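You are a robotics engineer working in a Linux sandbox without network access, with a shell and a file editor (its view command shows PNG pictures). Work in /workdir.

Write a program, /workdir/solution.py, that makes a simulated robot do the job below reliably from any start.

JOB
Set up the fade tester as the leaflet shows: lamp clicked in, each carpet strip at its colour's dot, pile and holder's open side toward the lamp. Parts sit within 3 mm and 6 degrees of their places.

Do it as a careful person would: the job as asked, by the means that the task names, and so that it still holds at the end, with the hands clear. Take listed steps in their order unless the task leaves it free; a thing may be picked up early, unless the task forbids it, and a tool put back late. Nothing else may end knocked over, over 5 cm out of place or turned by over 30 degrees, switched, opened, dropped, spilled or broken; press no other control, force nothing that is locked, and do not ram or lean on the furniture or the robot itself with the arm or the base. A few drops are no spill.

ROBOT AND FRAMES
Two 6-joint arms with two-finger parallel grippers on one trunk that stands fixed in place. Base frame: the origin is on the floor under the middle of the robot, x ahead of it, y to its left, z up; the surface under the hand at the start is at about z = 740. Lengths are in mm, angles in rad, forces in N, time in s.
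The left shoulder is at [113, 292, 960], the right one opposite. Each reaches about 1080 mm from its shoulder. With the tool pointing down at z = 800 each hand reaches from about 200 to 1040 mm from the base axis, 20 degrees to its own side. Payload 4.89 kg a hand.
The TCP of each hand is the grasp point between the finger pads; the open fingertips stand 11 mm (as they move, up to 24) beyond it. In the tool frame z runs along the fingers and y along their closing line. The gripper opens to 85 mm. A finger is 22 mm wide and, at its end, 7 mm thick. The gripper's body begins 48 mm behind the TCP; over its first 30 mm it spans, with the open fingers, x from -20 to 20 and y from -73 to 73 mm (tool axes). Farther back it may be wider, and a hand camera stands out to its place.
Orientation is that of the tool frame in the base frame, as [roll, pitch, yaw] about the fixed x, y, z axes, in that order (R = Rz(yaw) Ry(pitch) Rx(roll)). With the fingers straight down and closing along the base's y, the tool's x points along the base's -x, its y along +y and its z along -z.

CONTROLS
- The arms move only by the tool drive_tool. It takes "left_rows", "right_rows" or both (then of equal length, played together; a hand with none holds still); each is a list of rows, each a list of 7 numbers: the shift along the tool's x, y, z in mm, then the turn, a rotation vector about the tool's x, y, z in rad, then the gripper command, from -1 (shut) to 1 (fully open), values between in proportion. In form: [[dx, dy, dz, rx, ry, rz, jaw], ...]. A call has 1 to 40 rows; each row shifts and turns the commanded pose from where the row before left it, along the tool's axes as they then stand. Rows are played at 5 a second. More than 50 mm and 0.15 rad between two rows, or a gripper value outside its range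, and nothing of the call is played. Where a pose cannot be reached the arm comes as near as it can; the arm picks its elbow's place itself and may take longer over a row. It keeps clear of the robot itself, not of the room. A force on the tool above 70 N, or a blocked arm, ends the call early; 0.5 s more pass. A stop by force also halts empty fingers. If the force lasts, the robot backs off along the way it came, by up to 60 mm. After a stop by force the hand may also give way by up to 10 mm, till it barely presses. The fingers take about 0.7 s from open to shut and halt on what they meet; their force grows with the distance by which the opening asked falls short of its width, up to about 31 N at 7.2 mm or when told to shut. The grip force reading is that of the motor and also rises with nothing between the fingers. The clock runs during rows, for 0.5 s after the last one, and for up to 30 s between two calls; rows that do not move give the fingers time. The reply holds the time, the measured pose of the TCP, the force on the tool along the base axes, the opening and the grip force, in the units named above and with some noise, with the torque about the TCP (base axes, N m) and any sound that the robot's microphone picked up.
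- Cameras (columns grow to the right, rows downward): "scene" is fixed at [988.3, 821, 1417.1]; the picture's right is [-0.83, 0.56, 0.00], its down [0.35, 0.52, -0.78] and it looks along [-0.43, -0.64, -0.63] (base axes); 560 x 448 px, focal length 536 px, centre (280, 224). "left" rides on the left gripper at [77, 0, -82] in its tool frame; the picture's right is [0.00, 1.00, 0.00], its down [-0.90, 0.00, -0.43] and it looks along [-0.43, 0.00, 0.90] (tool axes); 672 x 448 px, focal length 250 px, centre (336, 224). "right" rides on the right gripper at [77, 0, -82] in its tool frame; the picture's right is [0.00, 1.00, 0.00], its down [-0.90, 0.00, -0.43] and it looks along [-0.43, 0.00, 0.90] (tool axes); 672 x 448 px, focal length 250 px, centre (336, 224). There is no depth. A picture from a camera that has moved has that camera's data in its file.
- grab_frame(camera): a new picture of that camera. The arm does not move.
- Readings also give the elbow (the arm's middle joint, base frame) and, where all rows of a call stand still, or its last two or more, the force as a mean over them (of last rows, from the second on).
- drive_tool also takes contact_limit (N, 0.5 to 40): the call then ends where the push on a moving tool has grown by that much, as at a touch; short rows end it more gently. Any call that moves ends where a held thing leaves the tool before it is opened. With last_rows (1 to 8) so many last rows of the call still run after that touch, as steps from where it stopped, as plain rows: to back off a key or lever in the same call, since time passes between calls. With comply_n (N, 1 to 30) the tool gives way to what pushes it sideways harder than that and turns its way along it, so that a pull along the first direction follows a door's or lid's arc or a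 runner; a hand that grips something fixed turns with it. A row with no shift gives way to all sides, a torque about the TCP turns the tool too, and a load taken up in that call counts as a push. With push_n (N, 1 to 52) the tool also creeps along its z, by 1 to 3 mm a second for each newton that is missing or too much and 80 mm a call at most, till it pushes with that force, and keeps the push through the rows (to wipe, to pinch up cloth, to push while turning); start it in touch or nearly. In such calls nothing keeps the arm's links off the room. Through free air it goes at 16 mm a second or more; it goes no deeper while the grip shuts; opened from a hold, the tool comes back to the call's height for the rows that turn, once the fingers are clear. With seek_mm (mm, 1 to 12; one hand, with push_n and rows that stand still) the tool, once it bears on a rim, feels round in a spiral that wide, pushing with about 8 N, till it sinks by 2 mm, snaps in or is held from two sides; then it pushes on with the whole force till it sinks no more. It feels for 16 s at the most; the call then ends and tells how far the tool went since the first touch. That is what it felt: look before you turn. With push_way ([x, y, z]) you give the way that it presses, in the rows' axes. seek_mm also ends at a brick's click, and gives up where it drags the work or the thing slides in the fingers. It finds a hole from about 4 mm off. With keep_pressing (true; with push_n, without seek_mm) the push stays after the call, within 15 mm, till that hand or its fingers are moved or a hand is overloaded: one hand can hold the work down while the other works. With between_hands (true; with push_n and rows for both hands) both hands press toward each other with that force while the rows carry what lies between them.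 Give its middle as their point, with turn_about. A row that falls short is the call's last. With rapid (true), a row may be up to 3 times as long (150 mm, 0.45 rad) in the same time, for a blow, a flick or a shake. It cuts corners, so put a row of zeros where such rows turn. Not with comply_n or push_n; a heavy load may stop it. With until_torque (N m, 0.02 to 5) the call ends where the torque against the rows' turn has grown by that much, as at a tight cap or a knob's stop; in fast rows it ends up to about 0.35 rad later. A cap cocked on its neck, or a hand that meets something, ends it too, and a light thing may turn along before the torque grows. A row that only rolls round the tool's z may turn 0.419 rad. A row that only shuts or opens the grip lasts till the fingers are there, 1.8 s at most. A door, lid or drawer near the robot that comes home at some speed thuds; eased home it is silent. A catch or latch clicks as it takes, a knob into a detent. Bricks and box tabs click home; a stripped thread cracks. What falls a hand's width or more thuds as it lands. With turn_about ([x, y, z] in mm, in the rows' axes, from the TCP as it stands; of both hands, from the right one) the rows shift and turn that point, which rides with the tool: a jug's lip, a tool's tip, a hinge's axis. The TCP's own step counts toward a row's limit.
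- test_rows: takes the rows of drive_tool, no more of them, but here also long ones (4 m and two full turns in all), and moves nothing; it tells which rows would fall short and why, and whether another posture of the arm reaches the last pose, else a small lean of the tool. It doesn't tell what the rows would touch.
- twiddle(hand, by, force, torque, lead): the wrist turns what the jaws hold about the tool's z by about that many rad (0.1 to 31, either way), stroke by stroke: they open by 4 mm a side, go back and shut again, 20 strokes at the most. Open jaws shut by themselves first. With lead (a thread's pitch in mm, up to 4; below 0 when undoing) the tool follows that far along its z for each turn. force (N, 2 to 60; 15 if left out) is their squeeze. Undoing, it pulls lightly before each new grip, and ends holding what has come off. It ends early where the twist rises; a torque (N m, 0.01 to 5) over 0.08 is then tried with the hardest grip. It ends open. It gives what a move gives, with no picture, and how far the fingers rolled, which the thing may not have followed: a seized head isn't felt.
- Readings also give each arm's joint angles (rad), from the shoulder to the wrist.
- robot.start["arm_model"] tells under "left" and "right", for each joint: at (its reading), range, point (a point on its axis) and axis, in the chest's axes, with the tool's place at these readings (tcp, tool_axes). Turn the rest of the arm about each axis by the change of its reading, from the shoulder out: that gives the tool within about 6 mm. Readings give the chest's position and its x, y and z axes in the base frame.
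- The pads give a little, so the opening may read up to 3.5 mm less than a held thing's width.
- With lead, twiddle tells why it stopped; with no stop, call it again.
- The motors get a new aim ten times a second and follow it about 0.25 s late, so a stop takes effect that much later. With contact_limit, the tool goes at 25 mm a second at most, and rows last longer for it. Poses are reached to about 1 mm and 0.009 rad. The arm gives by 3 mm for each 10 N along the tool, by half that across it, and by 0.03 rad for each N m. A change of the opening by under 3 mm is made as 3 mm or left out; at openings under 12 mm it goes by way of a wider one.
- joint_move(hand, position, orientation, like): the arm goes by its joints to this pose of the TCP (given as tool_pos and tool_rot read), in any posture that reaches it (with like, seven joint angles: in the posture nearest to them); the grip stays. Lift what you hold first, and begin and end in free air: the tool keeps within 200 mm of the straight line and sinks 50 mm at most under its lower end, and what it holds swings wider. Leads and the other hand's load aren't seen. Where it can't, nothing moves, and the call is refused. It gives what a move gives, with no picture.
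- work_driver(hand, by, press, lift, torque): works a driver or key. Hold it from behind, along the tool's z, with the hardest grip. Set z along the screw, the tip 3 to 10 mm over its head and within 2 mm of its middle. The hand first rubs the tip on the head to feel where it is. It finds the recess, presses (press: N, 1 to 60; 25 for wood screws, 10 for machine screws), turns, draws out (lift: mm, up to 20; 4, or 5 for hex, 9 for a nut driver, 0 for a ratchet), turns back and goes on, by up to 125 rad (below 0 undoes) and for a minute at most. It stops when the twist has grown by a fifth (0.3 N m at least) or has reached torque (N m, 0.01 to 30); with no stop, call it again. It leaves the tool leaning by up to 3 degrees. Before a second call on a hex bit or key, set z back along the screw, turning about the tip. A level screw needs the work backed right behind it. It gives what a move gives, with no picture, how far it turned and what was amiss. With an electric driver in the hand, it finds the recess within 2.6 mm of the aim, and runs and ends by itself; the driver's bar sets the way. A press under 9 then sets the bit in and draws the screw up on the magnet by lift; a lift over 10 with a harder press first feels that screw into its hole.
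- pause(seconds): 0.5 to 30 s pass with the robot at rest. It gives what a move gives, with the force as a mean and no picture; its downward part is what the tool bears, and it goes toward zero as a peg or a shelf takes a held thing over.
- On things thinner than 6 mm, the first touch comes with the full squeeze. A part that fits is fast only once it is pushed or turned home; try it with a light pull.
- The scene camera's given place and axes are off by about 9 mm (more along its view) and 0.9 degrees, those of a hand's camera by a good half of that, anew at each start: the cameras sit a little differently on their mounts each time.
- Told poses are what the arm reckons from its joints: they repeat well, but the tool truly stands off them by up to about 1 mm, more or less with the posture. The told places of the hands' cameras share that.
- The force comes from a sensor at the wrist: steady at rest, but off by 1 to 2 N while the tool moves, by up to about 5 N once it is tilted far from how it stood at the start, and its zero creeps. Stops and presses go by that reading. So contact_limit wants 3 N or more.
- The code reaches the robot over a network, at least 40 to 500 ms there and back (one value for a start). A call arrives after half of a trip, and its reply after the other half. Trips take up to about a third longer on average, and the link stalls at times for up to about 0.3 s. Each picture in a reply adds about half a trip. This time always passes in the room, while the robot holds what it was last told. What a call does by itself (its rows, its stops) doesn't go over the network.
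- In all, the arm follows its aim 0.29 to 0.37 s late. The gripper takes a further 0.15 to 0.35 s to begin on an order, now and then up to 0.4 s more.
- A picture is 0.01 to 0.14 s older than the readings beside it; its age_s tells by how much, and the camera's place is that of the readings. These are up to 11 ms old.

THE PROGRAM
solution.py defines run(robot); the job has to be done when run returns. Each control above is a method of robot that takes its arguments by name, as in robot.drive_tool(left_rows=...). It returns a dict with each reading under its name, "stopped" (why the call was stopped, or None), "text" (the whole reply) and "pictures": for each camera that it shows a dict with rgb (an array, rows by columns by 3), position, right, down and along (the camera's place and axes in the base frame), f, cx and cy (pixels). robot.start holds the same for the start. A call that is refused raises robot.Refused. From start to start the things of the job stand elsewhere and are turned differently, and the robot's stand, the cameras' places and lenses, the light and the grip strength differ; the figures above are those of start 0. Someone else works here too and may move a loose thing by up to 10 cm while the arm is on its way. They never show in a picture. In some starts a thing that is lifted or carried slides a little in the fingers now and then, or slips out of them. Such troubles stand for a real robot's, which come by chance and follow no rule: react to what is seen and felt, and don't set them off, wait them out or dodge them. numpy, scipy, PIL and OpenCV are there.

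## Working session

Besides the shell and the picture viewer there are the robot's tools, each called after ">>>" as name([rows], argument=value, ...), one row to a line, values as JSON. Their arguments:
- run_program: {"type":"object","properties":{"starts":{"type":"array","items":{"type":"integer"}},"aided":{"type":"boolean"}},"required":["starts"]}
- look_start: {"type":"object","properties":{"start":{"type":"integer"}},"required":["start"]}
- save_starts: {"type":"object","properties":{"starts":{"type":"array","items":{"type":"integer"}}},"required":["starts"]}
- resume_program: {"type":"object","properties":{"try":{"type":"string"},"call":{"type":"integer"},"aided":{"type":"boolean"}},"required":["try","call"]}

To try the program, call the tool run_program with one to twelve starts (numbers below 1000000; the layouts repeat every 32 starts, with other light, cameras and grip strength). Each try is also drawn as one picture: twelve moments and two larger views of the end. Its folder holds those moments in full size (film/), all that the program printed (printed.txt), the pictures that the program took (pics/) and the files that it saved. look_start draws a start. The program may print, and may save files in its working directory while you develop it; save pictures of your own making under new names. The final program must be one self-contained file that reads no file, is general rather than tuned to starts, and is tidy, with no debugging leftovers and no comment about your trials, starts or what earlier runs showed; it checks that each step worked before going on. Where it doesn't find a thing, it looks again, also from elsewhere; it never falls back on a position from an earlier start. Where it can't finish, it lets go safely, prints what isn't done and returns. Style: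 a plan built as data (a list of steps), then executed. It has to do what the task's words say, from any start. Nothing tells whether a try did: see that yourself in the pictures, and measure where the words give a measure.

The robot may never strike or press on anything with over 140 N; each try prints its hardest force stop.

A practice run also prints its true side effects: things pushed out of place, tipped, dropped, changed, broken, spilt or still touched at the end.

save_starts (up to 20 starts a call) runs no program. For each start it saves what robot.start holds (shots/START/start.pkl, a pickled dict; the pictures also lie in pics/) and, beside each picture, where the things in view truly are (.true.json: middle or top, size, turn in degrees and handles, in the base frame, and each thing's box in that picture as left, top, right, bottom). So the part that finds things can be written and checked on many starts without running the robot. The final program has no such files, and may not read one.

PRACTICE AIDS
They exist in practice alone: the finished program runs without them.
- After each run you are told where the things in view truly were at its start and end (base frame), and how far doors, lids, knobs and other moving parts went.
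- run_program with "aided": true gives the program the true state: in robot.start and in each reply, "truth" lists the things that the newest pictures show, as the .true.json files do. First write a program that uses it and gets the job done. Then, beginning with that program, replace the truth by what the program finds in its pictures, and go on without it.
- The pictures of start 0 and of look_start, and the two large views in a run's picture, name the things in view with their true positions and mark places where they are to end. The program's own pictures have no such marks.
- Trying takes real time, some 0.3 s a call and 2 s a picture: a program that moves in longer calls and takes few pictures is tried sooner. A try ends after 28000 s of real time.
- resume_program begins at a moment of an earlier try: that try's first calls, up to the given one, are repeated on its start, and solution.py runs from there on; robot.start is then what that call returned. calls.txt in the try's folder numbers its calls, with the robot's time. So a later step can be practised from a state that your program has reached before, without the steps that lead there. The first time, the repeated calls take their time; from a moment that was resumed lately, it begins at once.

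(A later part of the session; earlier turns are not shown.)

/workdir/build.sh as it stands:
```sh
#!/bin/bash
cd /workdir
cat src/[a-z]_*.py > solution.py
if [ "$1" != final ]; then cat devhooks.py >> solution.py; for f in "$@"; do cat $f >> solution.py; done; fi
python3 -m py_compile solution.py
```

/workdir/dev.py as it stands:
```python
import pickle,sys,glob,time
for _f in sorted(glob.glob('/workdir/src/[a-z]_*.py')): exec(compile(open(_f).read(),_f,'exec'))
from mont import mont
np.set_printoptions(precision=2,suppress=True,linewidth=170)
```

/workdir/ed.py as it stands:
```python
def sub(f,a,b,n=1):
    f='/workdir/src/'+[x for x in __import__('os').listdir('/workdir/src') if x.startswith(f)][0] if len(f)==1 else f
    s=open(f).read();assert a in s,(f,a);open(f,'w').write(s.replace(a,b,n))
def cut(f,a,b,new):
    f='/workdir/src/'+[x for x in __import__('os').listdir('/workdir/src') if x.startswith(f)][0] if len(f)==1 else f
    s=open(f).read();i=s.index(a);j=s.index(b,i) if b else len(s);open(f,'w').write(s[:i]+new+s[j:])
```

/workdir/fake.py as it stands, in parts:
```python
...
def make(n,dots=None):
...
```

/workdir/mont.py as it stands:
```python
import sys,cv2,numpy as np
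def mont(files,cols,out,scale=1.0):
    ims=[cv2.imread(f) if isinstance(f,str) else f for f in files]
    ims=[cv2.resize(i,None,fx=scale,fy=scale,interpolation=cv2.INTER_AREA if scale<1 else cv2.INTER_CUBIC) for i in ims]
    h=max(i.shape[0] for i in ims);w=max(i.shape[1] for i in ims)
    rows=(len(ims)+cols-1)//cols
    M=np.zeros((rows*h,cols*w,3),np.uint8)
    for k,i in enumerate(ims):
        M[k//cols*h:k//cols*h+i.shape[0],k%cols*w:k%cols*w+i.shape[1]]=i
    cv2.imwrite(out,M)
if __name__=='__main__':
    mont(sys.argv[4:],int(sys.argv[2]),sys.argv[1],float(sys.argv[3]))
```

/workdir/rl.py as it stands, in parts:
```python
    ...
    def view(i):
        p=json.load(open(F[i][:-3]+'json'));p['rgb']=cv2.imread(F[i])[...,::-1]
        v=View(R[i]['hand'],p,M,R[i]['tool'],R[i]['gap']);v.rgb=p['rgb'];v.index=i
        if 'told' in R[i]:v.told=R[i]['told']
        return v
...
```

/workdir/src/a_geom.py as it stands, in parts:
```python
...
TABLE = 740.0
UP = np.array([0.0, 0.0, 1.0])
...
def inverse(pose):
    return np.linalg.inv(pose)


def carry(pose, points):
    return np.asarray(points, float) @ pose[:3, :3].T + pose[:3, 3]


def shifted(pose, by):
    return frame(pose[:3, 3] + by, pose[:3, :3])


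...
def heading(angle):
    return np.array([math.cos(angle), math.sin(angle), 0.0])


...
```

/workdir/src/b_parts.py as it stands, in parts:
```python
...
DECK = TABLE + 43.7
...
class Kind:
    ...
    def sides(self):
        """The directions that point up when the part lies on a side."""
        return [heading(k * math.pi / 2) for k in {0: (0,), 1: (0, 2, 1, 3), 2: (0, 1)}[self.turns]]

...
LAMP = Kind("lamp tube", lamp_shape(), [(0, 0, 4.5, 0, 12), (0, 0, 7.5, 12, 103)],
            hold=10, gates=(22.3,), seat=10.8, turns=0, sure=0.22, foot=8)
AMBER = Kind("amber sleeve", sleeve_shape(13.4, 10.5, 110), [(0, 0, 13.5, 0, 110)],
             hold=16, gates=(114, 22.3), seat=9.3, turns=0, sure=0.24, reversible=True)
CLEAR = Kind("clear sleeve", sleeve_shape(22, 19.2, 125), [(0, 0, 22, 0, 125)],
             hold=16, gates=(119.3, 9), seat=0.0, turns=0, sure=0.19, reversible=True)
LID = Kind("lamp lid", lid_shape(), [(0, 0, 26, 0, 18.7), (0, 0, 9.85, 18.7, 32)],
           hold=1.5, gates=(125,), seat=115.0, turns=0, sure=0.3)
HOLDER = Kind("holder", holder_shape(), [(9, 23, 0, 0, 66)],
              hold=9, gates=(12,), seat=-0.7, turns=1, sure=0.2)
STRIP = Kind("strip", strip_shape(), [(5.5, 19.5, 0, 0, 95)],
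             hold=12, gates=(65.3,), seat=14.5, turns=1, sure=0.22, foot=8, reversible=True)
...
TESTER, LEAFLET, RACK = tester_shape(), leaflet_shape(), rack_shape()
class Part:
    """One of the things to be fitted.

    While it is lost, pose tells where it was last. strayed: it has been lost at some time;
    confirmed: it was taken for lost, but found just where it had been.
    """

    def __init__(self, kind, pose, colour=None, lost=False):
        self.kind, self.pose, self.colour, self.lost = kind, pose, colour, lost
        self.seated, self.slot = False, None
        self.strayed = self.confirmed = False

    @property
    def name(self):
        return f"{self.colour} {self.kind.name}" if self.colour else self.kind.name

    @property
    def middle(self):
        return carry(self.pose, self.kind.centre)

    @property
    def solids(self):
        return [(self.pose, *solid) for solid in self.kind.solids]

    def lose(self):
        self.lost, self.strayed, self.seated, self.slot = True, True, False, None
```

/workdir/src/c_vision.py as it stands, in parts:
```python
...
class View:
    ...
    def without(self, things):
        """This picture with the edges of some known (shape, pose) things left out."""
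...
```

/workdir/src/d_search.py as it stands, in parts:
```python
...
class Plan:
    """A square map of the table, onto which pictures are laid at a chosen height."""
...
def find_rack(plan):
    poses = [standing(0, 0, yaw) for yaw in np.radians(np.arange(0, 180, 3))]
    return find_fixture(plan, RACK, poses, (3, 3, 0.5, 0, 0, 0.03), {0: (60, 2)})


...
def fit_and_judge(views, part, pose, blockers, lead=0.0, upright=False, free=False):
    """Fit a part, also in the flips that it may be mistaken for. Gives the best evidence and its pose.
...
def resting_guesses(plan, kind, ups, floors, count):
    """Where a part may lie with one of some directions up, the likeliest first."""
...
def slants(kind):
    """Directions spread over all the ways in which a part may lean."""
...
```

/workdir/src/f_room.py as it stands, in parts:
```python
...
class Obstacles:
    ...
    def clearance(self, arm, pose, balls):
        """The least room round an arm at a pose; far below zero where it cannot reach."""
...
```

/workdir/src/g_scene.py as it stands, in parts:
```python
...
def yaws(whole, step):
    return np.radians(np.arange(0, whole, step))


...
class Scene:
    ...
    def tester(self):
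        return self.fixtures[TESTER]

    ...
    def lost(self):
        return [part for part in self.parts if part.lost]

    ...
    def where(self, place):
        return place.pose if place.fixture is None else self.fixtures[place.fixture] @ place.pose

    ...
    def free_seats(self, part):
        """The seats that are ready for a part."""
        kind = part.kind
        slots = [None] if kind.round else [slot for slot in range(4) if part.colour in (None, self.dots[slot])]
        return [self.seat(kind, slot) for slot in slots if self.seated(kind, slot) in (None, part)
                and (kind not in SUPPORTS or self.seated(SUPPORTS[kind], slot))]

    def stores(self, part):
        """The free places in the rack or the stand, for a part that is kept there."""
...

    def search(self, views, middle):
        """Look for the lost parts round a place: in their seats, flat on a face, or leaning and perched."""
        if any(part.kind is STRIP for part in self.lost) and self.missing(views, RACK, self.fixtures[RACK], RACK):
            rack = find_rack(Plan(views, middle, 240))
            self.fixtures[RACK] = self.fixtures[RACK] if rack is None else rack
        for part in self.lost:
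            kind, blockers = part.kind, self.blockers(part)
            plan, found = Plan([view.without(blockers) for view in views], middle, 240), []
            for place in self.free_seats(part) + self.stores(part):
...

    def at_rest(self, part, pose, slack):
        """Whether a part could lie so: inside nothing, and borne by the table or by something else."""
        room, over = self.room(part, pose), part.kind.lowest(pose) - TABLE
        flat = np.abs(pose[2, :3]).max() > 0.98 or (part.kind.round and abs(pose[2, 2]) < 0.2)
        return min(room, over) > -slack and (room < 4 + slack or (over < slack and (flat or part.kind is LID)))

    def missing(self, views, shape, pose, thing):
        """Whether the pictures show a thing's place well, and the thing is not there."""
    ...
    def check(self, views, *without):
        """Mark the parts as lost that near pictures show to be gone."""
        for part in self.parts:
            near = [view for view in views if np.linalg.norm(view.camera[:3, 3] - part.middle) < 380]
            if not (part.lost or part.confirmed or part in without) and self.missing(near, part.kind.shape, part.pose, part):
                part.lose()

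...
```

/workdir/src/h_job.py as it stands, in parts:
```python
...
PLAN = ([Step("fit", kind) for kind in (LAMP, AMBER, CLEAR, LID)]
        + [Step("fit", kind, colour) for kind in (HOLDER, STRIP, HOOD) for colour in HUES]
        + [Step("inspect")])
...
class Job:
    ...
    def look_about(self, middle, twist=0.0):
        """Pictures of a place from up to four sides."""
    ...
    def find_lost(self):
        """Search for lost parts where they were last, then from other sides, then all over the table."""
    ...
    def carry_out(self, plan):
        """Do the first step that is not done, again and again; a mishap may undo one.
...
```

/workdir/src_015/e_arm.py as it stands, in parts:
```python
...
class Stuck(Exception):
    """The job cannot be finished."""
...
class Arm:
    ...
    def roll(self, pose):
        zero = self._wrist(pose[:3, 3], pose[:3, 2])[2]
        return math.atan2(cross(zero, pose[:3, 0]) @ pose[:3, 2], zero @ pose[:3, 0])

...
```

```bash
cd /workdir && cat src/h_job.py
```

```text
# ---------------------------------------------------------------- the job

# A step of the plan: what to do, with which kind of part, and at the dot of which colour.
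Step = namedtuple("Step", "action kind colour", defaults=(None, None))
Way = namedtuple("Way", "cost arm part source grasp place")

PLAN = ([Step("fit", kind) for kind in (LAMP, AMBER, CLEAR, LID)]
        + [Step("fit", kind, colour) for kind in (HOLDER, STRIP, HOOD) for colour in HUES]
        + [Step("inspect")])
TRIES = 24
OVERHEAD = TABLE + 310
SURVEY = {"right": [(-40, -170), (-230, -140), (-220, 50), (110, -90)],
          "left": [(130, 40), (130, 210), (0, 240), (-150, 200)]}
# Sideways offsets at which a part is offered to an opening; each round begins with a new look.
PROBES = [[radius * heading(math.radians(angle)) for radius, angle in offsets] for offsets in (
    [(0, 0), (1.2, 0), (1.2, 120), (1.2, 240)], [(0, 0), (1.2, 60), (1.2, 180), (1.2, 300)],
    [(2.4, angle) for angle in range(0, 360, 72)], [(2.4, angle) for angle in range(36, 360, 72)])]


def describe(step):
    if step.kind is None:
        return "the last look at the tester"
    return f"the {step.kind.name}" + (f" at the {step.colour} dot" if step.colour else "")


class Job:
    def __init__(self, robot):
        self.robot, self.scene = robot, Scene()
        self.arms = {hand: Arm(robot, hand, self.take_reply) for hand in HANDS}
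        self.mounts = {name: np.eye(4) for name in robot.start["pictures"]}
        self.working = None
        self.inspected = False

    # ------------------------------------------------------------ senses

    def take_reply(self, reply):
        for arm in self.arms.values():
            arm.read(reply)
            if arm.held and arm.held.kind is LAMP and any(
                    "heard" in line and ("snap" in line or "click" in line) for line in reply["text"].splitlines()):
                self.scene.clicked = True

    def look(self, arm):
        picture = self.robot.grab_frame(camera=arm.hand)["pictures"][arm.hand]
        arm.agree(arm.bias + picture["position"])
        view = View(arm.hand, picture, self.mounts, arm.pose, arm.gap)
        view.correct(arm.bias)
        return view

    def sight_held(self, arm, view):
        """Measure how the held part sits in the fingers: as gripped, slid along them, or tipped too."""
        part = arm.held
        shape, blockers = part.kind.shape, self.scene.blockers(part)
        top = frame(carry(part.pose, part.kind.height * UP), arm.pose[:3, :3])

        def fitted(pose, shift, tip):
            return refine([view], shape, pose, (shift, 0.5, shift, 0.004, tip, 0.01), blockers, top)
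        firm = fitted(sweep([view], shape, part.pose, {0: (1.5, 0.5), 1: (1.5, 0.5)}, blockers, top), 0.6, 0.006)
        ranges = {0: (6, 0.5), 1: (1.5, 0.5), 2: (15, 0.5)}
        slid = fitted(sweep([view], shape, part.pose, ranges, blockers, top, stay=0.03), 1.0, 0.006)
        ranges = {0: (4, 0.8), 2: (4, 0.8), 4: (0.35, 1.0 / part.kind.height)}
        tipped = fitted(sweep([view], shape, slid, ranges, blockers, top), 1.0, 0.02)
        merits = [evidence([view], shape, pose, blockers)[0] - doubt
                  for pose, doubt in ((firm, 0), (slid, 0.025), (tipped, 0.075))]
        part.pose = (firm, slid, tipped)[int(np.argmax(merits))]
        arm.grip = inverse(arm.pose) @ part.pose

    # ------------------------------------------------------------ getting about

    def other(self, arm):
        return next(each for each in self.arms.values() if each is not arm)

    def rest(self, arm):
        """Where an arm waits: drawn in, and high enough to be clear of all on the table."""
        side = math.copysign(1, arm.base[1])
        y = side * min(430.0, max(350.0, side * self.scene.tester[1, 3] + 330))
        return pointing_down((arm.base[0] + 320, max(y, -370.0), 1070), math.pi)

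    def obstacles(self, arm, *without):
        other = self.other(arm)
        pose, balls = self.rest(other), hand_balls(85)
        balls = balls[balls[:, 3] > 12]
        hand = np.column_stack([carry(pose, balls[:, :3]), balls[:, 3]])
        return Obstacles(self.scene.solids(*without), np.vstack([hand, other.posture(pose)[1]]))

    def use(self, arm):
        """Clear the other arm out of the way."""
        if self.working is not arm:
            self.park(self.other(arm))
            self.working = arm

    def park(self, arm):
        goal = self.rest(arm)
        if np.linalg.norm(arm.aim[:3, 3] - goal[:3, 3]) < 8:
            return
        if self.scene.parts:
            self.travel(arm, goal)
        else:
            arm.move(shifted(arm.aim, max(0.0, goal[2, 3] - arm.aim[2, 3]) * UP), goal)

    def travel(self, arm, goal):
        """Go to a pose by a free way. An empty hand keeps over the tallest part, wherever that may stand."""
        if arm.held:
            hull = carry(arm.grip, arm.held.kind.hull)
            balls, floor = np.vstack([hand_balls(arm.grasp.width), np.column_stack([hull, 0 * hull[:, 0]])]), TABLE
        else:
            balls = np.vstack([hand_balls(round(arm.gap)), hand_balls(round(42.7 * (arm.jaw + 1)))])
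            floor = TABLE + CLEAR.height + 35
        way = route(arm, self.obstacles(arm, arm.held), balls, goal, self.scene.tester[:3, 3], floor)
        if way is None:
            raise Trouble(f"there is no free way for the {arm.hand} arm")
        arm.move(*[pose for before, pose in zip([arm.aim] + way, way) if not np.allclose(before, pose)] or [goal])

    # ------------------------------------------------------------ looking round

    def look_from(self, arm, place, yaw=math.pi, lean=0.0):
        """A picture from as near to a place as the arm can reach, before the table is known."""
        arm.move(arm.within_reach(pointing_down(place, yaw, lean)), step=48)
        return self.look(arm)

    def survey(self, arm, spread):
        middle = self.scene.tester[:3, 3] * (1, 1, 0)
        return [self.look_from(arm, middle + (spread * x, spread * y, OVERHEAD), lean=0.25 * (x > 100))
                for x, y in SURVEY[arm.hand]]

    def calibrate_on_tester(self, arm):
        """Find the tester with a hand's camera and calibrate on it. Gives its pose and the pictures."""
        side = math.copysign(1, arm.base[1])
        for place in (self.scene.tester[:2, 3], (650, 100 * side), (480, -100 * side), (780, 300 * side)):
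            place = np.array([*place, OVERHEAD])
            above = self.look_from(arm, place, math.atan2(*(arm.base - place)[1::-1]) + 1.3)
            score, rough = spot_tester(above, place, 300)
            if score < 0.4:
                continue
            middle = rough[:3, 3] * (1, 1, 0)
            back = math.atan2(*(arm.base - middle)[1::-1])
            if apart(rough, arm.aim) > 20:
                arm.move(arm.within_reach(shifted(arm.aim, (middle - arm.aim[:3, 3]) * (1, 1, 0))))
            near = [self.look_from(arm, middle + 60 * lean * heading(back) + (DECK + 126) * UP, back + turn, lean)
                    for turn, lean in ((1.3, 0), (0, 0.3), (-1.3, 0))]
            arm.move(arm.within_reach(shifted(arm.aim, (OVERHEAD - arm.aim[2, 3]) * UP)), step=48)
            tester = first_calibration(near, middle)
            if tester is None or evidence(near, TESTER, tester)[0] < 0.35:
                continue
            if not self.scene.dots:
                self.scene.fixtures[TESTER] = tester
            views = near + [above] + self.survey(arm, 1.0)
            return calibrate(views, tester, (3, 2, 1.5, 1.5)), views
        raise Trouble("the tester cannot be found")

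    def look_round(self):
        """Find the tester, calibrate both hand cameras on it, and find all else."""
        scene = self.scene
        start = [View(name, picture, self.mounts) for name, picture in self.robot.start["pictures"].items()]
        scene.fixtures[TESTER] = max((spot_tester(view, np.array([650, 0]), 400) for view in start),
                                     key=lambda found: found[0])[1]
        views = []
        for arm in self.arms.values():
            self.use(arm)
            tester, seen = self.calibrate_on_tester(arm)
            if views:
                for each in (arm, *seen):
                    each.correct(scene.tester[:3, 3] - tester[:3, 3])
            else:
                scene.fixtures[TESTER], scene.dots = tester, dot_colours(seen, tester)
            views += seen
        for spread in (0.6, 1.25):
            if scene.take_stock(views):
                return
            views = []
            for arm in self.arms.values():
                self.use(arm)
                views += self.survey(arm, spread)
        if not scene.take_stock(views):
            raise Trouble("the leaflet or the rack cannot be found")

    def look_about(self, middle, twist=0.0):
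        """Pictures of a place from up to four sides."""
        arm = min(self.arms.values(), key=lambda arm: apart(frame(middle), frame(arm.base)) - 120 * (arm is self.working))
        self.use(arm)
        arm.open_to(85)
        obstacles, views = self.obstacles(arm), []
        inward = unit((self.scene.tester[:3, 3] - middle) * (1, 1, 0))
        turns = (-2.2, -0.75, 0.75, 2.2)
        for turn in turns[::1 if arm.roll(arm.aim) > 0 else -1]:
            yaw = math.atan2(*(arm.base - middle)[1::-1]) + turn + twist
            place = (middle + 35 * heading(yaw)) * (1, 1, 0)
            poses = [arm.within_reach(pointing_down(place + (TABLE + height) * UP + shift * inward, yaw))
                     for shift in (0, 60, 120) for height in (200, 250, 310)]
            pose = next((pose for pose in poses if obstacles.clearance(arm, pose, hand_balls(85)) > 30), None)
            if pose is not None:
                self.travel(arm, pose)
                views.append(self.look(arm))
        return views

    def find_lost(self):
        """Search for lost parts where they were last, then from other sides, then all over the table."""
        scene = self.scene
        while scene.lost:
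            part, middle = scene.lost[0], scene.tester[:3, 3]
            last = part.middle
            around = [(middle + 250 * heading(angle), 0.0) for angle in yaws(360, 60)] + [(middle, 0.3)]
            for place, twist in [(last, 0.0), (last, 0.5)] + sorted(around, key=lambda entry: np.linalg.norm(entry[0] - last)):
                views = self.look_about(place, twist)
                if len(views) > 1:
                    scene.check(views)
                    scene.search(views, place)
                if not part.lost:
                    break
            else:
                raise Stuck(f"the {part.name} cannot be found")

    # ------------------------------------------------------------ choosing

    def square_ways(self, part):
        """The ways to take a part squarely, the cheapest first; they lead to no place yet."""
        kind, ways = part.kind, []
        sources = kind.alike(part.pose)
        for arm in self.arms.values():
            obstacles = self.obstacles(arm, part)
            for grasp in grasps(kind):
                options = [(tool_cost(arm, obstacles, fitted.approach(source), fitted.balls, (0, 20, 45)), source, fitted)
                           for source in sources for fitted in [grasp.fitted(kind, source)] if fitted]
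                if cheapest(options):
                    cost, source, fitted = cheapest(options)
                    ways.append(Way(cost + grasp.cost + (arm is not self.working), arm, part, source, fitted, None))
        return ways

    def makeshift_ways(self, part):
        ways = []
        for arm in self.arms.values():
            obstacles = self.obstacles(arm, part)
            for grasp in makeshift_grasps(arm, obstacles, part):
                cost = tool_cost(arm, obstacles, grasp.approach(part.pose), grasp.balls, (0, 20, 45))
                ways.append(Way(cost + grasp.cost, arm, part, part.pose, grasp, None))
        return ways

    def best_way(self, ways, places, limit):
        """The cheapest of some ways of taking a part that leads on to one of some places, under a limit."""
        best = None
        for way in sorted(ways, key=lambda way: way.cost):
            if way.cost >= limit:
                break
            found = self.best_place(way.arm, way.part, way.grasp.tool, way.grasp.balls, places)
            if found and way.cost + found[0] < limit:
                limit = way.cost + found[0]
                best = way._replace(cost=limit, place=found[1])
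        return best

    def best_place(self, arm, part, tool, balls, places):
        obstacles = self.obstacles(arm, part)
        return cheapest((place.cost + tool_cost(arm, obstacles, self.scene.where(place) @ tool, balls,
                                                (0, 20, 45, place.gates[0] + 28, place.gates[0] + 53)), place)
                        for place in variants(part.kind, places))

    def rests(self, part, lying):
        """Places to put a part down. On its side it had best lie so that it can be taken by its top."""
        places = self.scene.rests(part, lying)
        if not lying:
            return places
        kind, obstacles = part.kind, {arm: self.obstacles(arm, part) for arm in self.arms.values()}
        onward = [grasp for grasp in grasps(kind) if abs(grasp.tool[2, 2] + 0.7) < 0.01 and grasp.cost < 14]
        costs = [min([30.0] + [tool_cost(arm, obstacles[arm], fitted.approach(pose), fitted.balls, (0, 45))
                               for pose in kind.alike(place.pose) for grasp in onward
                               for fitted in [grasp.fitted(kind, pose)] if fitted for arm in obstacles])
                 for place in places]
        return [place._replace(cost=cost + 0.2 * (carry(place.pose, kind.centre)[2] - TABLE))
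                for place, cost in zip(places, costs)]

    def choose(self, parts, seat):
        """The best way to seat one of some parts, or else to put one down where it can be gripped anew."""
        ways = [way for part in parts for way in self.square_ways(part)]
        best = self.best_way([way for way in ways if way.grasp.plain], [seat], 30)
        for detour, lying, makeshift in ((8, False, False), (12, False, True), (25, True, False)):
            for part in parts:
                limit = (best.cost if best else 125) - detour
                if limit > (12 if makeshift else 6):
                    ways += self.makeshift_ways(part) if makeshift else []
                    way = self.best_way([way for way in ways if way.part is part], self.rests(part, lying), limit)
                    best = way._replace(cost=way.cost + detour) if way else best
        if best is None:
            raise Trouble(f"there is no way to take the {parts[0].name}")
        return best

    # ------------------------------------------------------------ taking and putting

    def take(self, arm, part, grasp):
        """Grip a loose part and lift it."""
        self.use(arm)
        arm.grasp = grasp
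        arm.open_to(grasp.opening)
        tool = grasp.approach(part.pose)
        self.travel(arm, shifted(tool, 45 * way_out(tool)))
        view = self.look(arm)
        if not self.scene.sight_loose(view, part):
            raise Surprise(f"the {part.name} is not as it was")
        self.scene.check([view], part)
        if self.scene.lost:
            raise Surprise(f"the {self.scene.lost[0].name} is not where it was")
        tool = grasp.approach(part.pose)
        arm.settle(shifted(tool, 36 * way_out(tool)), (0, 0, 10))
        arm.busy = True
        if arm.feel(-36 * way_out(tool), 5, step=5):
            if np.linalg.norm(arm.aim[:3, 3] - tool[:3, 3]) > 4:
                part.lose()
                raise Trouble(f"the fingers met something at the {part.name}")
            arm.move(shifted(arm.aim, way_out(tool)))
        arm.fingers(0)
        if not -5 < arm.gap - grasp.width < 2.5:
            part.lose()
            raise Trouble(f"the fingers missed the {part.name}")
        offset = (inverse(arm.pose) @ tool)[:3, 3]
        arm.held, arm.grip = part, shifted(inverse(grasp.tool), offset * (1, 0, 1))
        part.confirmed = False
        arm.move(shifted(arm.aim, 30 * UP), step=12)

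    def put(self, arm, place):
        """Bring the held part to a place, through each of its gates, let it go and check it."""
        scene, part = self.scene, arm.held
        self.travel(arm, shifted(scene.where(place), (place.gates[0] + 28) * UP) @ inverse(arm.grip))
        for gate, then in zip(place.gates, [gate + 12 for gate in place.gates[1:]] + [-8]):
            self.enter(arm, place, gate, then)
        if part.kind is LAMP and place.fixture is TESTER:
            self.click(arm)
        arm.let_go()
        view = self.look(arm)
        if place.fixture:
            scene.sight_fixture(view, place.fixture)
        if not scene.sight_put(view, part, place):
            part.lose()
            raise Trouble(f"the {part.name} did not stay in its place")
        part.seated, part.slot = place.fixture is TESTER, place.slot

    def enter(self, arm, place, gate, then):
        """Offer the held part to the opening at the height gate, and go on down to then, or home."""
        scene, part = self.scene, arm.held

        def height():
            return part.pose[2, 3] - scene.where(place)[2, 3]

        for offsets in PROBES:
            view = self.look(arm)
            self.sight_held(arm, view)
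            if place.fixture and not scene.sight_fixture(view, place.fixture):
                raise Trouble(f"the place for the {part.name} is not where it was")
            target = scene.aim_for(view, part.kind, place)
            home = shifted(target, max(then, 0) * UP) @ inverse(arm.grip)
            if self.obstacles(arm, part).clearance(arm, home, hand_balls(arm.grasp.width)) < -5:
                raise Trouble(f"the {part.name} has slid too far in the fingers")
            hover = gate + 4
            for offset in offsets:
                goal = shifted(target, offset) @ inverse(arm.grip)
                if height() > hover + 6:
                    arm.move(shifted(goal, height() * UP), step=15)
                    if arm.feel((hover + 1 - height()) * UP, 5, step=4):
                        hover = height() + 4
                arm.settle(shifted(goal, hover * UP), arm.grip[:3, 3])
                touched = arm.feel((max(then, gate - 5) - height()) * UP, 4, step=1.5)
                if not touched and gate - 5 > then:
                    touched = arm.feel((then - height()) * UP, 6, step=3 if gate - then > 25 else 1.5)
                if (not touched and then > 0) or (then < 0 and self.bottom_out(arm, gate, height)):
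                    return
                hover = max(hover, height() + 3)
                arm.move(shifted(arm.aim, (hover - height()) * UP), step=12)
        raise Trouble(f"the {part.name} does not go in")

    def bottom_out(self, arm, gate, height):
        """Whether the held part is right down. One that is in, but seems to stick, is looked at and pressed."""
        if not gate:
            return height() < 12
        if abs(height()) > 2.2 and height() < gate - 4:
            self.sight_held(arm, self.look(arm))
            if height() > 2.2:
                arm.feel(-(height() + 8) * UP, 12, step=1.5)
        return height() < min(gate / 2, 8)

    def click(self, arm):
        """Press the lamp home. It is in once it snaps, or holds against a light pull."""
        start = arm.aim.copy()
        for _ in range(3):
            if not self.scene.clicked:
                arm.feel(-6 * UP, 25, step=0.7)
        arm.move(start, step=4)
        if not self.scene.clicked and not arm.feel(7 * UP, 3, step=0.7):
            raise Trouble("the lamp does not click in")
        self.scene.clicked = True

    def free_hand(self):
        """After a mishap: put down what the hand holds, or open it and draw it back."""
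        arm = self.working
        if arm.held:
            part, tool = arm.held, inverse(arm.grip)
            places = self.rests(part, False) + self.rests(part, True)
            found = self.best_place(arm, part, tool, arm.grasp.balls, places)
            if found is None:
                raise Stuck(f"there is nowhere to put down the {part.name}")
            with arm.trying(self.scene.where(found[1]) @ tool):
                self.put(arm, found[1])
        elif arm.busy:
            arm.let_go()

    # ------------------------------------------------------------ the steps

    def slot(self, step):
        return self.scene.dots.index(step.colour) if step.colour else None

    def done(self, step):
        if step.kind is None:
            return self.inspected and not self.scene.lost
        return bool(self.scene.dots) and self.scene.seated(step.kind, self.slot(step)) is not None

    def fit(self, step):
        """Take a part toward its seat; all the way, unless it needs a new grip."""
        self.inspected = False
        parts = [part for part in self.scene.parts
                 if part.kind is step.kind and not part.seated and part.colour in (None, step.colour)]
        way = self.choose(parts, self.scene.seat(step.kind, self.slot(step)))
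        way.part.pose = way.source
        with way.arm.trying(way.grasp.approach(way.source)):
            self.take(way.arm, way.part, way.grasp)
        with way.arm.trying(self.scene.where(way.place) @ way.grasp.tool):
            self.put(way.arm, way.place)

    def inspect(self, _):
        """Look from all sides that every part is still in its place."""
        self.scene.check(self.look_about(self.scene.tester[:3, 3]))
        self.inspected = True

    def carry_out(self, plan):
        """Do the first step that is not done, again and again; a mishap may undo one.

        The four parts of a kind may go in in any order, so one that has failed waits for the others.
        """
        tries, failures = Counter(), Counter()
        while not all(map(self.done, plan)):
            left = [step for step in plan if not self.done(step)]
            step = min((step for step in left if step.kind is left[0].kind), key=failures.__getitem__)
            tries[step] += 1
            if tries[step] > TRIES:
                raise Stuck(f"{describe(step)} failed {TRIES} times")
            try:
                self.free_hand()
                if self.scene.lost:
                    self.find_lost()
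                elif not self.done(step):
                    getattr(self, step.action)(step)
            except Trouble as trouble:
                failures[step] += not isinstance(trouble, Surprise)
                print(f"At {describe(step)}: {trouble}.")

    def withdraw(self):
        """Leave both hands empty and clear of the table."""
        arm = self.working
        for action in (self.free_hand, self.let_down, lambda: self.park(arm)) if arm else ():
            try:
                action()
            except (Trouble, Stuck, self.robot.Refused) as trouble:
                print(f"While withdrawing: {trouble}.")

    def let_down(self):
        """As a last resort, lower a held part till it bears on something, and let it go there."""
        arm = self.working
        if arm.held:
            arm.held.lose()
            arm.feel((TABLE - 10 - arm.held.kind.lowest(arm.held.pose)) * UP, 5, step=4)
        if arm.busy:
            arm.let_go()


def run(robot):
    job = Job(robot)
    try:
        job.look_round()
        job.carry_out(PLAN)
    except (Trouble, Stuck, robot.Refused) as trouble:
        print(f"Stopped: {trouble}.")
    job.withdraw()
    left = [describe(step) for step in PLAN if not job.done(step)]
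    print("Not done: " + "; ".join(left) + "." if left else "The fade tester is set up.")
```

```bash
cd /workdir && cat ed.py t32.py t28.py t17.py && cat fake.py | head -80
```

```text
def sub(f,a,b,n=1):
    f='/workdir/src/'+[x for x in __import__('os').listdir('/workdir/src') if x.startswith(f)][0] if len(f)==1 else f
    s=open(f).read();assert a in s,(f,a);open(f,'w').write(s.replace(a,b,n))
def cut(f,a,b,new):
    f='/workdir/src/'+[x for x in __import__('os').listdir('/workdir/src') if x.startswith(f)][0] if len(f)==1 else f
    s=open(f).read();i=s.index(a);j=s.index(b,i) if b else len(s);open(f,'w').write(s[:i]+new+s[j:])
# replay searches of recorded runs: t32.py RUN [lookidx..]
from rl import *
def groups(R):
    G=[]
    for i,r in enumerate(R):
        if r['by']=='look_about' and any(p[5] for p in r['state']['parts']):
            if G and G[-1][-1]==i-1 and len(G[-1])<4:G[-1].append(i)
            else:G.append([i])
    return G
def centres(run):
    out=[];import re
    for l in open(run+'/log.txt'):
        if 'look_about [' in l:c=np.array(l.split('[')[1].split(']')[0].split(),float);out.append((c,[]))
        m=re.search(r'look (\d+) \w+ look_about',l)
        if m:out[-1][1].append(int(m.group(1)))
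    return out
TN={'strip holder':'holder','black hood':'hood','amber filter sleeve':'amber sleeve','clear filter sleeve':'clear sleeve'}
if __name__=='__main__':
  ims=[]
  for a in sys.argv[1:]:
    a,*sel=a.split(':');D,R,view=load_run(a);run='/workdir/runs/%03d_start%s'%(int(a.split('/')[0]),a.split('/')[1])
    for c,idx in centres(run):
        if len(idx)<2 or (sel and str(idx[0]) not in sel):continue
        S=scene_of(R[idx[0]]['state'])
        if not S.lost or (not sel and min(np.linalg.norm(p.middle[:2]-c[:2]) for p in S.lost)>1):continue
        V=[view(i) for i in idx];t=time.process_time();S.check(V);was=S.lost;S.search(V,c)
        T=[t for i in idx for t in R[i].get('truth') or []]
        for p in was:
            mine=[np.array(t['centre'] if 'centre' in t else t['middle']) for t in T if TN.get(t['name'],t['name'].replace('fade ',''))==p.name]
            err=min([np.linalg.norm(m-p.middle) for m in mine],default=-1)
            print(a,idx[0],p.name,'LOST' if p.lost else '',p.middle,'up',p.pose[2,:3],'ev %.2f %d'%evidence(V,p.kind.shape,p.pose,S.blockers(p)),'masked %.2f'%evidence([v.without(S.blockers(p)) for v in V],p.kind.shape,p.pose,S.blockers(p))[0],'err %.1f cpu %.0f'%(err,time.process_time()-t),flush=True)
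            if not p.lost:ims+=[zoom(v,p.kind.shape,p.pose,250,S.blockers(p)) for v in V[::2]]
  if ims:mont(ims,6,'view/ov.png')
from rl import *
import fake
D,R,view=load_run('15/12');S=scene_of(D['end'])
j=fake.make(12);j.scene=S;j.out=[]
p=[p for p in S.parts if p.kind is HOLDER and not p.seated][0]
t=time.time();W=j.makeshift_ways(p);print(time.time()-t)
for w in W:
    a=w.grasp.approach(p.pose);print(w.arm.hand,'%.1f %.1f'%(w.cost,w.grasp.cost),w.grasp.width,w.grasp.opening,a[:3,2],a[:3,1],six(w.grasp.twist)[3:],carry(w.grasp.tool,(0,0,fingertip(w.grasp.width))),round(j.obstacles(w.arm,p).clearance(w.arm,a,w.grasp.balls),1),round(w.arm.posture(a)[0],2))
t=time.time();j.carry_out(PLAN);print(j.out,time.time()-t)
from fake import *
TRIES_=3
import dev;dev.TRIES=3
for n in (map(int,sys.argv[1:]) if sys.argv[1:] else L):
    j=make(n);j.out=[];t=time.time()
    try:j.carry_out(PLAN);j.withdraw()
    except Stuck as e:j.out.append('STUCK '+str(e))
    print(n,'%.0fs rows %d'%(time.time()-t,j.robot.rows),' '.join(j.out),flush=True)
from dev import *
L=pickle.load(open('/workdir/layouts.pkl','rb'));LEAF=pickle.load(open('/workdir/leaf.pkl','rb'))
K={'strip holder':HOLDER,'black hood':HOOD,'amber filter sleeve':AMBER,'clear filter sleeve':CLEAR,'lamp lid':LID,'lamp tube':LAMP}
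class Fake:
    class Refused(Exception):pass
    def __init__(s,n):
        s.start=pickle.load(open(f'/workdir/shots/{n}/start.pkl','rb'));s.r={k:v for k,v in s.start.items() if k.startswith(('left','right'))};s.rows=0
        s.p={h:frame(s.r[h+'_tool_pos'],Rotation.from_euler('xyz',s.r[h+'_tool_rot']).as_matrix()) for h in HANDS}
    def drive_tool(s,left_rows=None,right_rows=None,**k):
        h='left' if left_rows else 'right'
        for r in left_rows or right_rows:
            assert np.linalg.norm(r[:3])<=50 and np.linalg.norm(r[3:6])<=.15,r
            s.p[h]=s.p[h]@nudge(r[:6]);s.rows+=1
        s.r.update({h+'_tool_pos':s.p[h][:3,3].copy(),h+'_tool_rot':Rotation.from_matrix(s.p[h][:3,:3]).as_euler('xyz'),'stopped':None,'text':''})
        a=s.job.arms[h];s.r[h+'_finger_gap']=a.grasp.width if a.held else 42.7*(r[6]+1)
        return s.r
def make(n,dots=None):
    rb=Fake(n);j=rb.job=Job(rb);S=j.scene;_,x,y,yaw=L[n][0];S.fixtures[TESTER]=standing(x,y+4,np.radians(yaw),DECK)
    for t in L[n][1]:
        k=K.get(t['name'],STRIP);S.parts.append(Part(k,standing(*t['centre'][:2],math.radians(t['yaw']+90),TABLE+k.foot),t['name'].split()[0] if k is STRIP else None))
        if k is LAMP:S.stand=standing(*t['centre'][:2])
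    st=[p for p in S.parts if p.kind is STRIP];S.fixtures[RACK]=standing(*np.mean([p.pose[:2,3] for p in st],0),yaw_of(st[0].pose))
    a=np.radians(-135-yaw);S.fixtures[LEAFLET]=LEAF.get(n,standing(x,y,a)@frame((70,200,0))@turned(x=LEAFLET_SLOPE))
    while n not in LEAF and min(Obstacles(leaflet_solids(S.fixtures[LEAFLET])).gaps(carry(p.pose,p.kind.hull)).min() for p in S.parts)<20:S.fixtures[LEAFLET]=shifted(S.fixtures[LEAFLET],10*heading(a+np.pi/2))
    S.area=Delaunay([p.middle[:2] for p in S.parts]+[(x,y)]);S.dots=dots or list(np.random.RandomState(n).permutation(list(HUES)))
    for a in j.arms.values():a.move(j.rest(a))
    j.working=j.arms['right'];return j
def tilt(g):return round(math.degrees(math.acos(np.clip(-g.tool[2,2],-1,1))))
def take(self,arm,part,grasp):
    self.use(arm);arm.grasp=grasp;arm.open_to(grasp.opening);tool=grasp.approach(part.pose)
    self.travel(arm,shifted(tool,45*way_out(tool)));arm.move(tool);arm.held,arm.grip=part,inverse(grasp.tool);arm.move(shifted(arm.aim,30*UP))
    self.out.append(f"{part.kind.name[:4]}:{arm.hand[0]}{tilt(grasp) or ''}{'n' if not part.kind.round and grasp.width<20 else ''}{'X' if grasp.twist[0,0]<1 else ''}{'t' if grasp.opening-grasp.width<15 else ''}")
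def put(self,arm,place):
    part=arm.held;T=self.scene.where(place);self.travel(arm,shifted(T,(place.gates[0]+28)*UP)@inverse(arm.grip));arm.move(T@inverse(arm.grip));arm.let_go()
    part.seated,part.slot=place.fixture is TESTER,place.slot
    if not part.seated:self.out[-1]+='>STAGE'
Job.take,Job.put=take,put
def _insp(self,_):self.look=lambda a:0;self.out.append('views%d'%len(self.look_about(self.scene.tester[:3,3])));self.inspected=True
Job.inspect=_insp
```

```bash
cd /workdir && cat > /tmp/p1.py <<'EOF'
import sys;sys.path.insert(0,'/workdir')
from ed import *
cut('g','    def search(self, views, middle):','    def at_rest(','''    def search(self, views, middle, strictness):
        """Look for the lost parts round a place. The best find so far counts if it is clear enough."""
        if any(part.kind is STRIP for part in self.lost) and self.missing(views, RACK, self.fixtures[RACK], RACK):
            rack = find_rack(Plan(views, middle, 240))
            self.fixtures[RACK] = self.fixtures[RACK] if rack is None else rack
        for part in self.lost:
            part.hunches = [hunch for hunch in part.hunches if self.at_rest(part, hunch[1], 4)]
            part.hunches += self.finds(views, middle, part)
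            value, pose, seat = max(part.hunches, key=lambda entry: entry[0], default=(0, None, None))
            if value > strictness * part.kind.sure:
                part.confirmed = np.linalg.norm(carry(pose, part.kind.centre) - part.middle) < 3
                part.pose, part.lost = pose, False
                if seat and (part.kind is not LAMP or self.clicked):
                    part.seated, part.slot = True, seat.slot

    def finds(self, views, middle, part):
        """Where a part may be, as (evidence, pose, seat): in a seat, flat on a face, or leaning and perched."""
        kind, blockers = part.kind, self.blockers(part)
        plan, found = Plan([view.without(blockers) for view in views], middle, 240), []
        for place in self.free_seats(part) + self.stores(part):
            value, pose = fit_and_judge(views, part, self.where(place), blockers, upright=True)
            error = inverse(self.where(place)) @ pose
            if np.linalg.norm(error[:3, 3]) < 3:
                home = place.fixture is TESTER and (kind.turns != 1 or error[0, 0] > 0)
                found.append((value + 0.04, pose, place if home else None))
        flat = [UP] + [-UP] * (not kind.reversible) + kind.sides()
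        for ups, floors, free in ((flat, (0, 8, 29, DECK - TABLE, DECK - TABLE + 12), False),
                                  (flat, range(15, 150, 10), True), (slants(kind), range(0, 70, 10), True)):
            if max((entry[0] for entry in found), default=0) > kind.sure + 0.12:
                break
            guesses = resting_guesses(plan, kind, ups, floors, 3 if len(ups) > 6 else 6)
            for guess in [guess for guess in guesses if self.at_rest(part, guess, 12)][:12]:
                value, pose = fit_and_judge(plan.views, part, guess, blockers, free=free)
                if self.at_rest(part, pose, 4):
                    found.append((value - 0.04 * free, pose, None))
        return found

''')
cut('h','    def find_lost(self):','    # ------------------------------------------------------------ choosing','''    def find_lost(self):
        """Search for lost parts where they were last, then from other sides, then all over the table.

        The longer the search lasts, the fainter the find that is believed.
        """
        scene = self.scene
        while scene.lost:
            part, middle = scene.lost[0], scene.tester[:3, 3]
            last = part.middle
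            around = sorted((middle + 250 * heading(angle) for angle in yaws(360, 60)),
                            key=lambda place: np.linalg.norm(place - last))
            looks = [(last, 0.0, 1.25), (last, 0.5, 1.0), *((place, 0.0, 1.0) for place in around), (middle, 0.3, 0.7)]
            for place, twist, strictness in looks:
                views = self.look_about(place, twist)
                self.searches += 1
                if len(views) > 1:
                    scene.check(views)
                    scene.search(views, place, strictness)
                if not part.lost or self.searches > SEARCHES:
                    break
            if part.lost:
                raise Stuck(f"the {part.name} cannot be found")

''')
sub('h','TRIES = 24\n','TRIES, SEARCHES = 24, 50\n')
sub('h','''        self.working = None
        self.inspected = False
''','''        self.working = None
        self.inspected, self.searches = False, 0
''')
sub('b','''    While it is lost, pose tells where it was last. strayed: it has been lost at some time;
    confirmed: it was taken for lost, but found just where it had been.
''','''    While it is lost, pose tells where it was last, and hunches where it may be. strayed: it has
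    been lost at some time; confirmed: it was taken for lost, but found just where it had been.
''')
sub('b','''        self.seated, self.slot = False, None
        self.strayed''','''        self.seated, self.slot, self.hunches = False, None, []
        self.strayed''')
sub('b','''        self.lost, self.strayed, self.seated, self.slot = True, True, False, None
''','''        self.lost = self.strayed = True
        self.seated, self.slot, self.hunches = False, None, []
''')
sub('/workdir/t32.py','S.search(V,c)','S.search(V,c,1.0)')
EOF
python3 /tmp/p1.py && ./build.sh && (time timeout 560 python3 t17.py 0 1 2 3 4 5 6 7 8 9 10 11 > o17a.txt 2>&1 & time timeout 560 python3 t17.py 12 13 14 15 16 17 18 19 20 21 22 23 > o17b.txt 2>&1; wait); cat o17a.txt o17b.txt
```

```text
0 21s rows 1197 lamp:r ambe:r clea:r lamp:r hold:l10 hold:l10 hold:l10 hold:l10 stri:l stri:l stri:l stri:l hood:l hood:l hood:l hood:l views4
At the holder at the blue dot: there is no free way for the left arm.
1 20s rows 1545 lamp:r ambe:r clea:r lamp:r hold:l10 hold:l10>STAGE hold:l10 hold:l30>STAGE hold:r10 hold:l40n>STAGE hold:r10 stri:l stri:l stri:l stri:l hood:l hood:l hood:l hood:r views4
2 18s rows 1064 lamp:r ambe:r clea:r lamp:r hold:r10 hold:r10 hold:l10 hold:l40 stri:r stri:r stri:r stri:r hood:r hood:r hood:r hood:r views4
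3 18s rows 1257 lamp:r ambe:r clea:r lamp:r hold:r10 hold:l10 hold:l10 hold:l10 stri:l stri:l stri:l stri:l hood:l hood:l hood:l hood:r views4
4 21s rows 1318 lamp:r ambe:r clea:r lamp:r hold:l10 hold:l10 hold:l10 hold:l stri:l stri:l stri:l stri:l hood:l hood:l hood:l hood:l views4
5 21s rows 1221 lamp:r ambe:r clea:r lamp:r hold:l10 hold:l10 hold:l20 hold:l20 stri:l stri:l stri:l stri:l hood:l hood:l hood:l hood:l views4
6 21s rows 1326 lamp:r ambe:r clea:r lamp:r hold:l10 hold:l10 hold:l10 hold:l40n stri:l stri:l stri:l stri:l hood:l hood:l hood:l hood:l views4
7 22s rows 1204 lamp:r ambe:r clea:r lamp:r hold:r10 hold:r10 hold:r10>STAGE hold:r10 hold:r20n>STAGE hold:r10 stri:r stri:r stri:r stri:r hood:r hood:r hood:r hood:r views4
8 22s rows 1240 lamp:r ambe:r clea:r lamp:r hold:l10 hold:l hold:l hold:l40>STAGE hold:l10 stri:l stri:l stri:l stri:l hood:l hood:l hood:l hood:l views4
9 23s rows 1379 lamp:r ambe:r clea:r lamp:r hold:l10 hold:l10 hold:l10>STAGE hold:r10 hold:l10>STAGE hold:l10 stri:l stri:l stri:l stri:l hood:l hood:l hood:l hood:l views4
10 21s rows 1318 lamp:r ambe:r clea:r lamp:r hold:l10 hold:l10 hold:l10 hold:l10 stri:l stri:l stri:l stri:l hood:l hood:l hood:l hood:l views4
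11 21s rows 1132 lamp:r ambe:r clea:r lamp:r hold:r10 hold:r10 hold:r10 hold:r10n>STAGE hold:r10 stri:r stri:r stri:r stri:r hood:r hood:r hood:r hood:r views4
12 27s rows 1418 lamp:r ambe:r clea:r lamp:r hold:l10 hold:l hold:l>STAGE hold:r10 hold:l46nX>STAGE hold:l10 stri:l stri:l stri:l stri:l hood:l hood:l hood:l hood:l views4
13 19s rows 1163 lamp:r ambe:r clea:r lamp:r hold:l10 hold:l10 hold:l10 hold:l30 stri:l stri:l stri:l stri:l hood:l hood:l hood:l hood:l views4
At the holder at the blue dot: there is no free way for the left arm.
14 23s rows 1454 lamp:r ambe:r clea:r lamp:r hold:l10 hold:l10>STAGE hold:l10 hold:l hold:l30>STAGE hold:r stri:l stri:l stri:l stri:l hood:l hood:l hood:l hood:l views4
15 22s rows 1216 lamp:r ambe:r clea:r lamp:r hold:l10 hold:l10 hold:l10 hold:l10 stri:l stri:l stri:l stri:l hood:l hood:l hood:l hood:l views4
16 22s rows 1344 lamp:r ambe:r clea:r lamp:r hold:l10 hold:l hold:l>STAGE hold:r10 hold:l30n stri:l stri:l stri:l stri:l hood:l hood:l hood:l hood:l views4
17 22s rows 1279 lamp:r ambe:r clea:r lamp:r hold:l10 hold:l10 hold:l20 hold:l10n>STAGE hold:l10 stri:l stri:l stri:l stri:l hood:l hood:l hood:l hood:l views4
18 22s rows 1351 lamp:r ambe:r clea:l10 lamp:l hold:l10 hold:l10 hold:l10 hold:l>STAGE hold:l10 stri:l stri:l stri:l stri:l hood:l hood:l hood:l hood:l views4
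19 23s rows 1353 lamp:r ambe:r clea:r lamp:r hold:l10 hold:l10 hold:l20 hold:l10>STAGE hold:l10 stri:l stri:l stri:l stri:l hood:l hood:l hood:l hood:l views4
20 21s rows 1070 lamp:r ambe:r clea:r lamp:r hold:r10 hold:r10 hold:r10 hold:r20 stri:r stri:r stri:r stri:r hood:r hood:r hood:r hood:r views4
21 22s rows 1279 lamp:r ambe:r clea:r lamp:r hold:l10 hold:l10 hold:l10 hold:l20>STAGE hold:l stri:l stri:l stri:l10 stri:l hood:l hood:l hood:l hood:l views4
22 22s rows 1021 lamp:r ambe:r clea:r lamp:r hold:l10 hold:l10 hold:l10 hold:l20 stri:l stri:l stri:l10 stri:l hood:l hood:l hood:l hood:l views4
23 20s rows 1231 lamp:r ambe:l clea:l10 lamp:l hold:l10 hold:l10 hold:l10 hold:l10>STAGE hold:l10 stri:l10 stri:l stri:l20 stri:l hood:l hood:l hood:l hood:l views4
real	4m10.982s
user	4m2.881s
sys	0m0.149s

real	4m24.578s
user	8m19.358s
sys	0m0.267s
```

```bash
cd /workdir && cat > t36.py <<'EOF'
from fake import *
import dev
_r=dev.route
def r2(arm,ob,balls,goal,middle,floor):
    w=_r(arm,ob,balls,goal,middle,floor)
    if w is None:
        print('FAIL',arm.hand,six(arm.aim),six(goal),'roll',arm.roll(arm.aim),arm.roll(goal),'held',arm.held and arm.held.name)
        for nm,p in(('start',arm.aim),('goal',goal)):
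            print(nm,[ (r,round(ob.clearance(arm,shifted(p,r*UP),balls),1)) for r in (0,25,50,80,115,155,200,260)])
    return w
dev.route=r2
for n in map(int,sys.argv[1:]):
    j=make(n);j.out=[]
    print(j.scene.tester[:3,3])
    j.carry_out([s for s in PLAN if s.kind in (LAMP,AMBER,CLEAR,LID,HOLDER)]);print(' '.join(j.out))
EOF
cat dev.py; python3 t36.py 1 14
```

```text
import pickle,sys,glob,time
for _f in sorted(glob.glob('/workdir/src/[a-z]_*.py')): exec(compile(open(_f).read(),_f,'exec'))
from mont import mont
np.set_printoptions(precision=2,suppress=True,linewidth=170)
[742.5 -31.  783.7]Traceback (most recent call last):
  File "/workdir/t36.py", line 15, in <module>
    j.carry_out([s for s in PLAN if s.kind in (LAMP,AMBER,CLEAR,LID,HOLDER)]);print(' '.join(j.out))
    ~~~~~~~~~~~^^^^^^^^^^^^^^^^^^^^^^^^^^^^^^^^^^^^^^^^^^^^^^^^^^^^^^^^^^^^^^
  File "/workdir/src/h_job.py", line 452, in carry_out
    getattr(self, step.action)(step)
    ~~~~~~~~~~~~~~~~~~~~~~~~~~^^^^^^
  File "/workdir/src/h_job.py", line 428, in fit
    self.put(way.arm, way.place)
    ~~~~~~~~^^^^^^^^^^^^^^^^^^^^
  File "/workdir/fake.py", line 34, in put
    part=arm.held;T=self.scene.where(place);self.travel(arm,shifted(T,(place.gates[0]+28)*UP)@inverse(arm.grip));arm.move(T@inverse(arm.grip));arm.let_go()
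                                            ~~~~~~~~~~~^^^^^^^^^^^^^^^^^^^^^^^^^^^^^^^^^^^^^^^^^^^^^^^^^^^^^^^^^
  File "/workdir/src/h_job.py", line 109, in travel
    way = route(arm, self.obstacles(arm, arm.held), balls, goal, self.scene.tester[:3, 3], floor)
  File "/workdir/t36.py", line 7, in r2
    print('FAIL',arm.hand,six(arm.aim),six(goal),'roll',arm.roll(arm.aim),arm.roll(goal),'held',arm.held and arm.held.name)
                          ^^^
NameError: name 'six' is not defined
```

```bash
cd /workdir && sed -i 's/^import dev$/import dev\nfrom rl import six/' t36.py && python3 t36.py 1 14
```

```text
[742.5 -31.  783.7]
FAIL left [ 912.08  221.05  839.64 -150.3    88.53   13.15] [ 742.5   -97.28  893.34 -122.05  122.05   10.68] roll -2.199202906057592 -2.1115659331970282 held holder
start [(0, 32.0), (25, 57.0), (50, -1000.0), (80, -1000.0), (115, -1000.0), (155, -1000.0), (200, -1000.0), (260, -1000.0)]
goal [(0, 28.0), (25, 29.3), (50, 29.3), (80, -1000.0), (115, -1000.0), (155, -1000.0), (200, -1000.0), (260, -1000.0)]
At the holder at the blue dot: there is no free way for the left arm.
lamp:r ambe:r clea:r lamp:r hold:l10 hold:l10>STAGE hold:l10 hold:l30>STAGE hold:r10 hold:l40n>STAGE hold:r10
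[742.5  29.  783.7]
FAIL left [909.87 227.21 839.64 169.27  50.14 -14.81] [808.78  29.   893.34 179.32  -0.   -15.69] roll 2.5325166684509353 2.8393863247220588 held holder
start [(0, 29.6), (25, 33.7), (50, -1000.0), (80, -1000.0), (115, -1000.0), (155, -1000.0), (200, -1000.0), (260, -1000.0)]
goal [(0, 28.0), (25, 29.3), (50, 29.3), (80, -1000.0), (115, -1000.0), (155, -1000.0), (200, -1000.0), (260, -1000.0)]
At the holder at the blue dot: there is no free way for the left arm.
lamp:r ambe:r clea:r lamp:r hold:l10 hold:l10>STAGE hold:l10 hold:l hold:l30>STAGE hold:r
```

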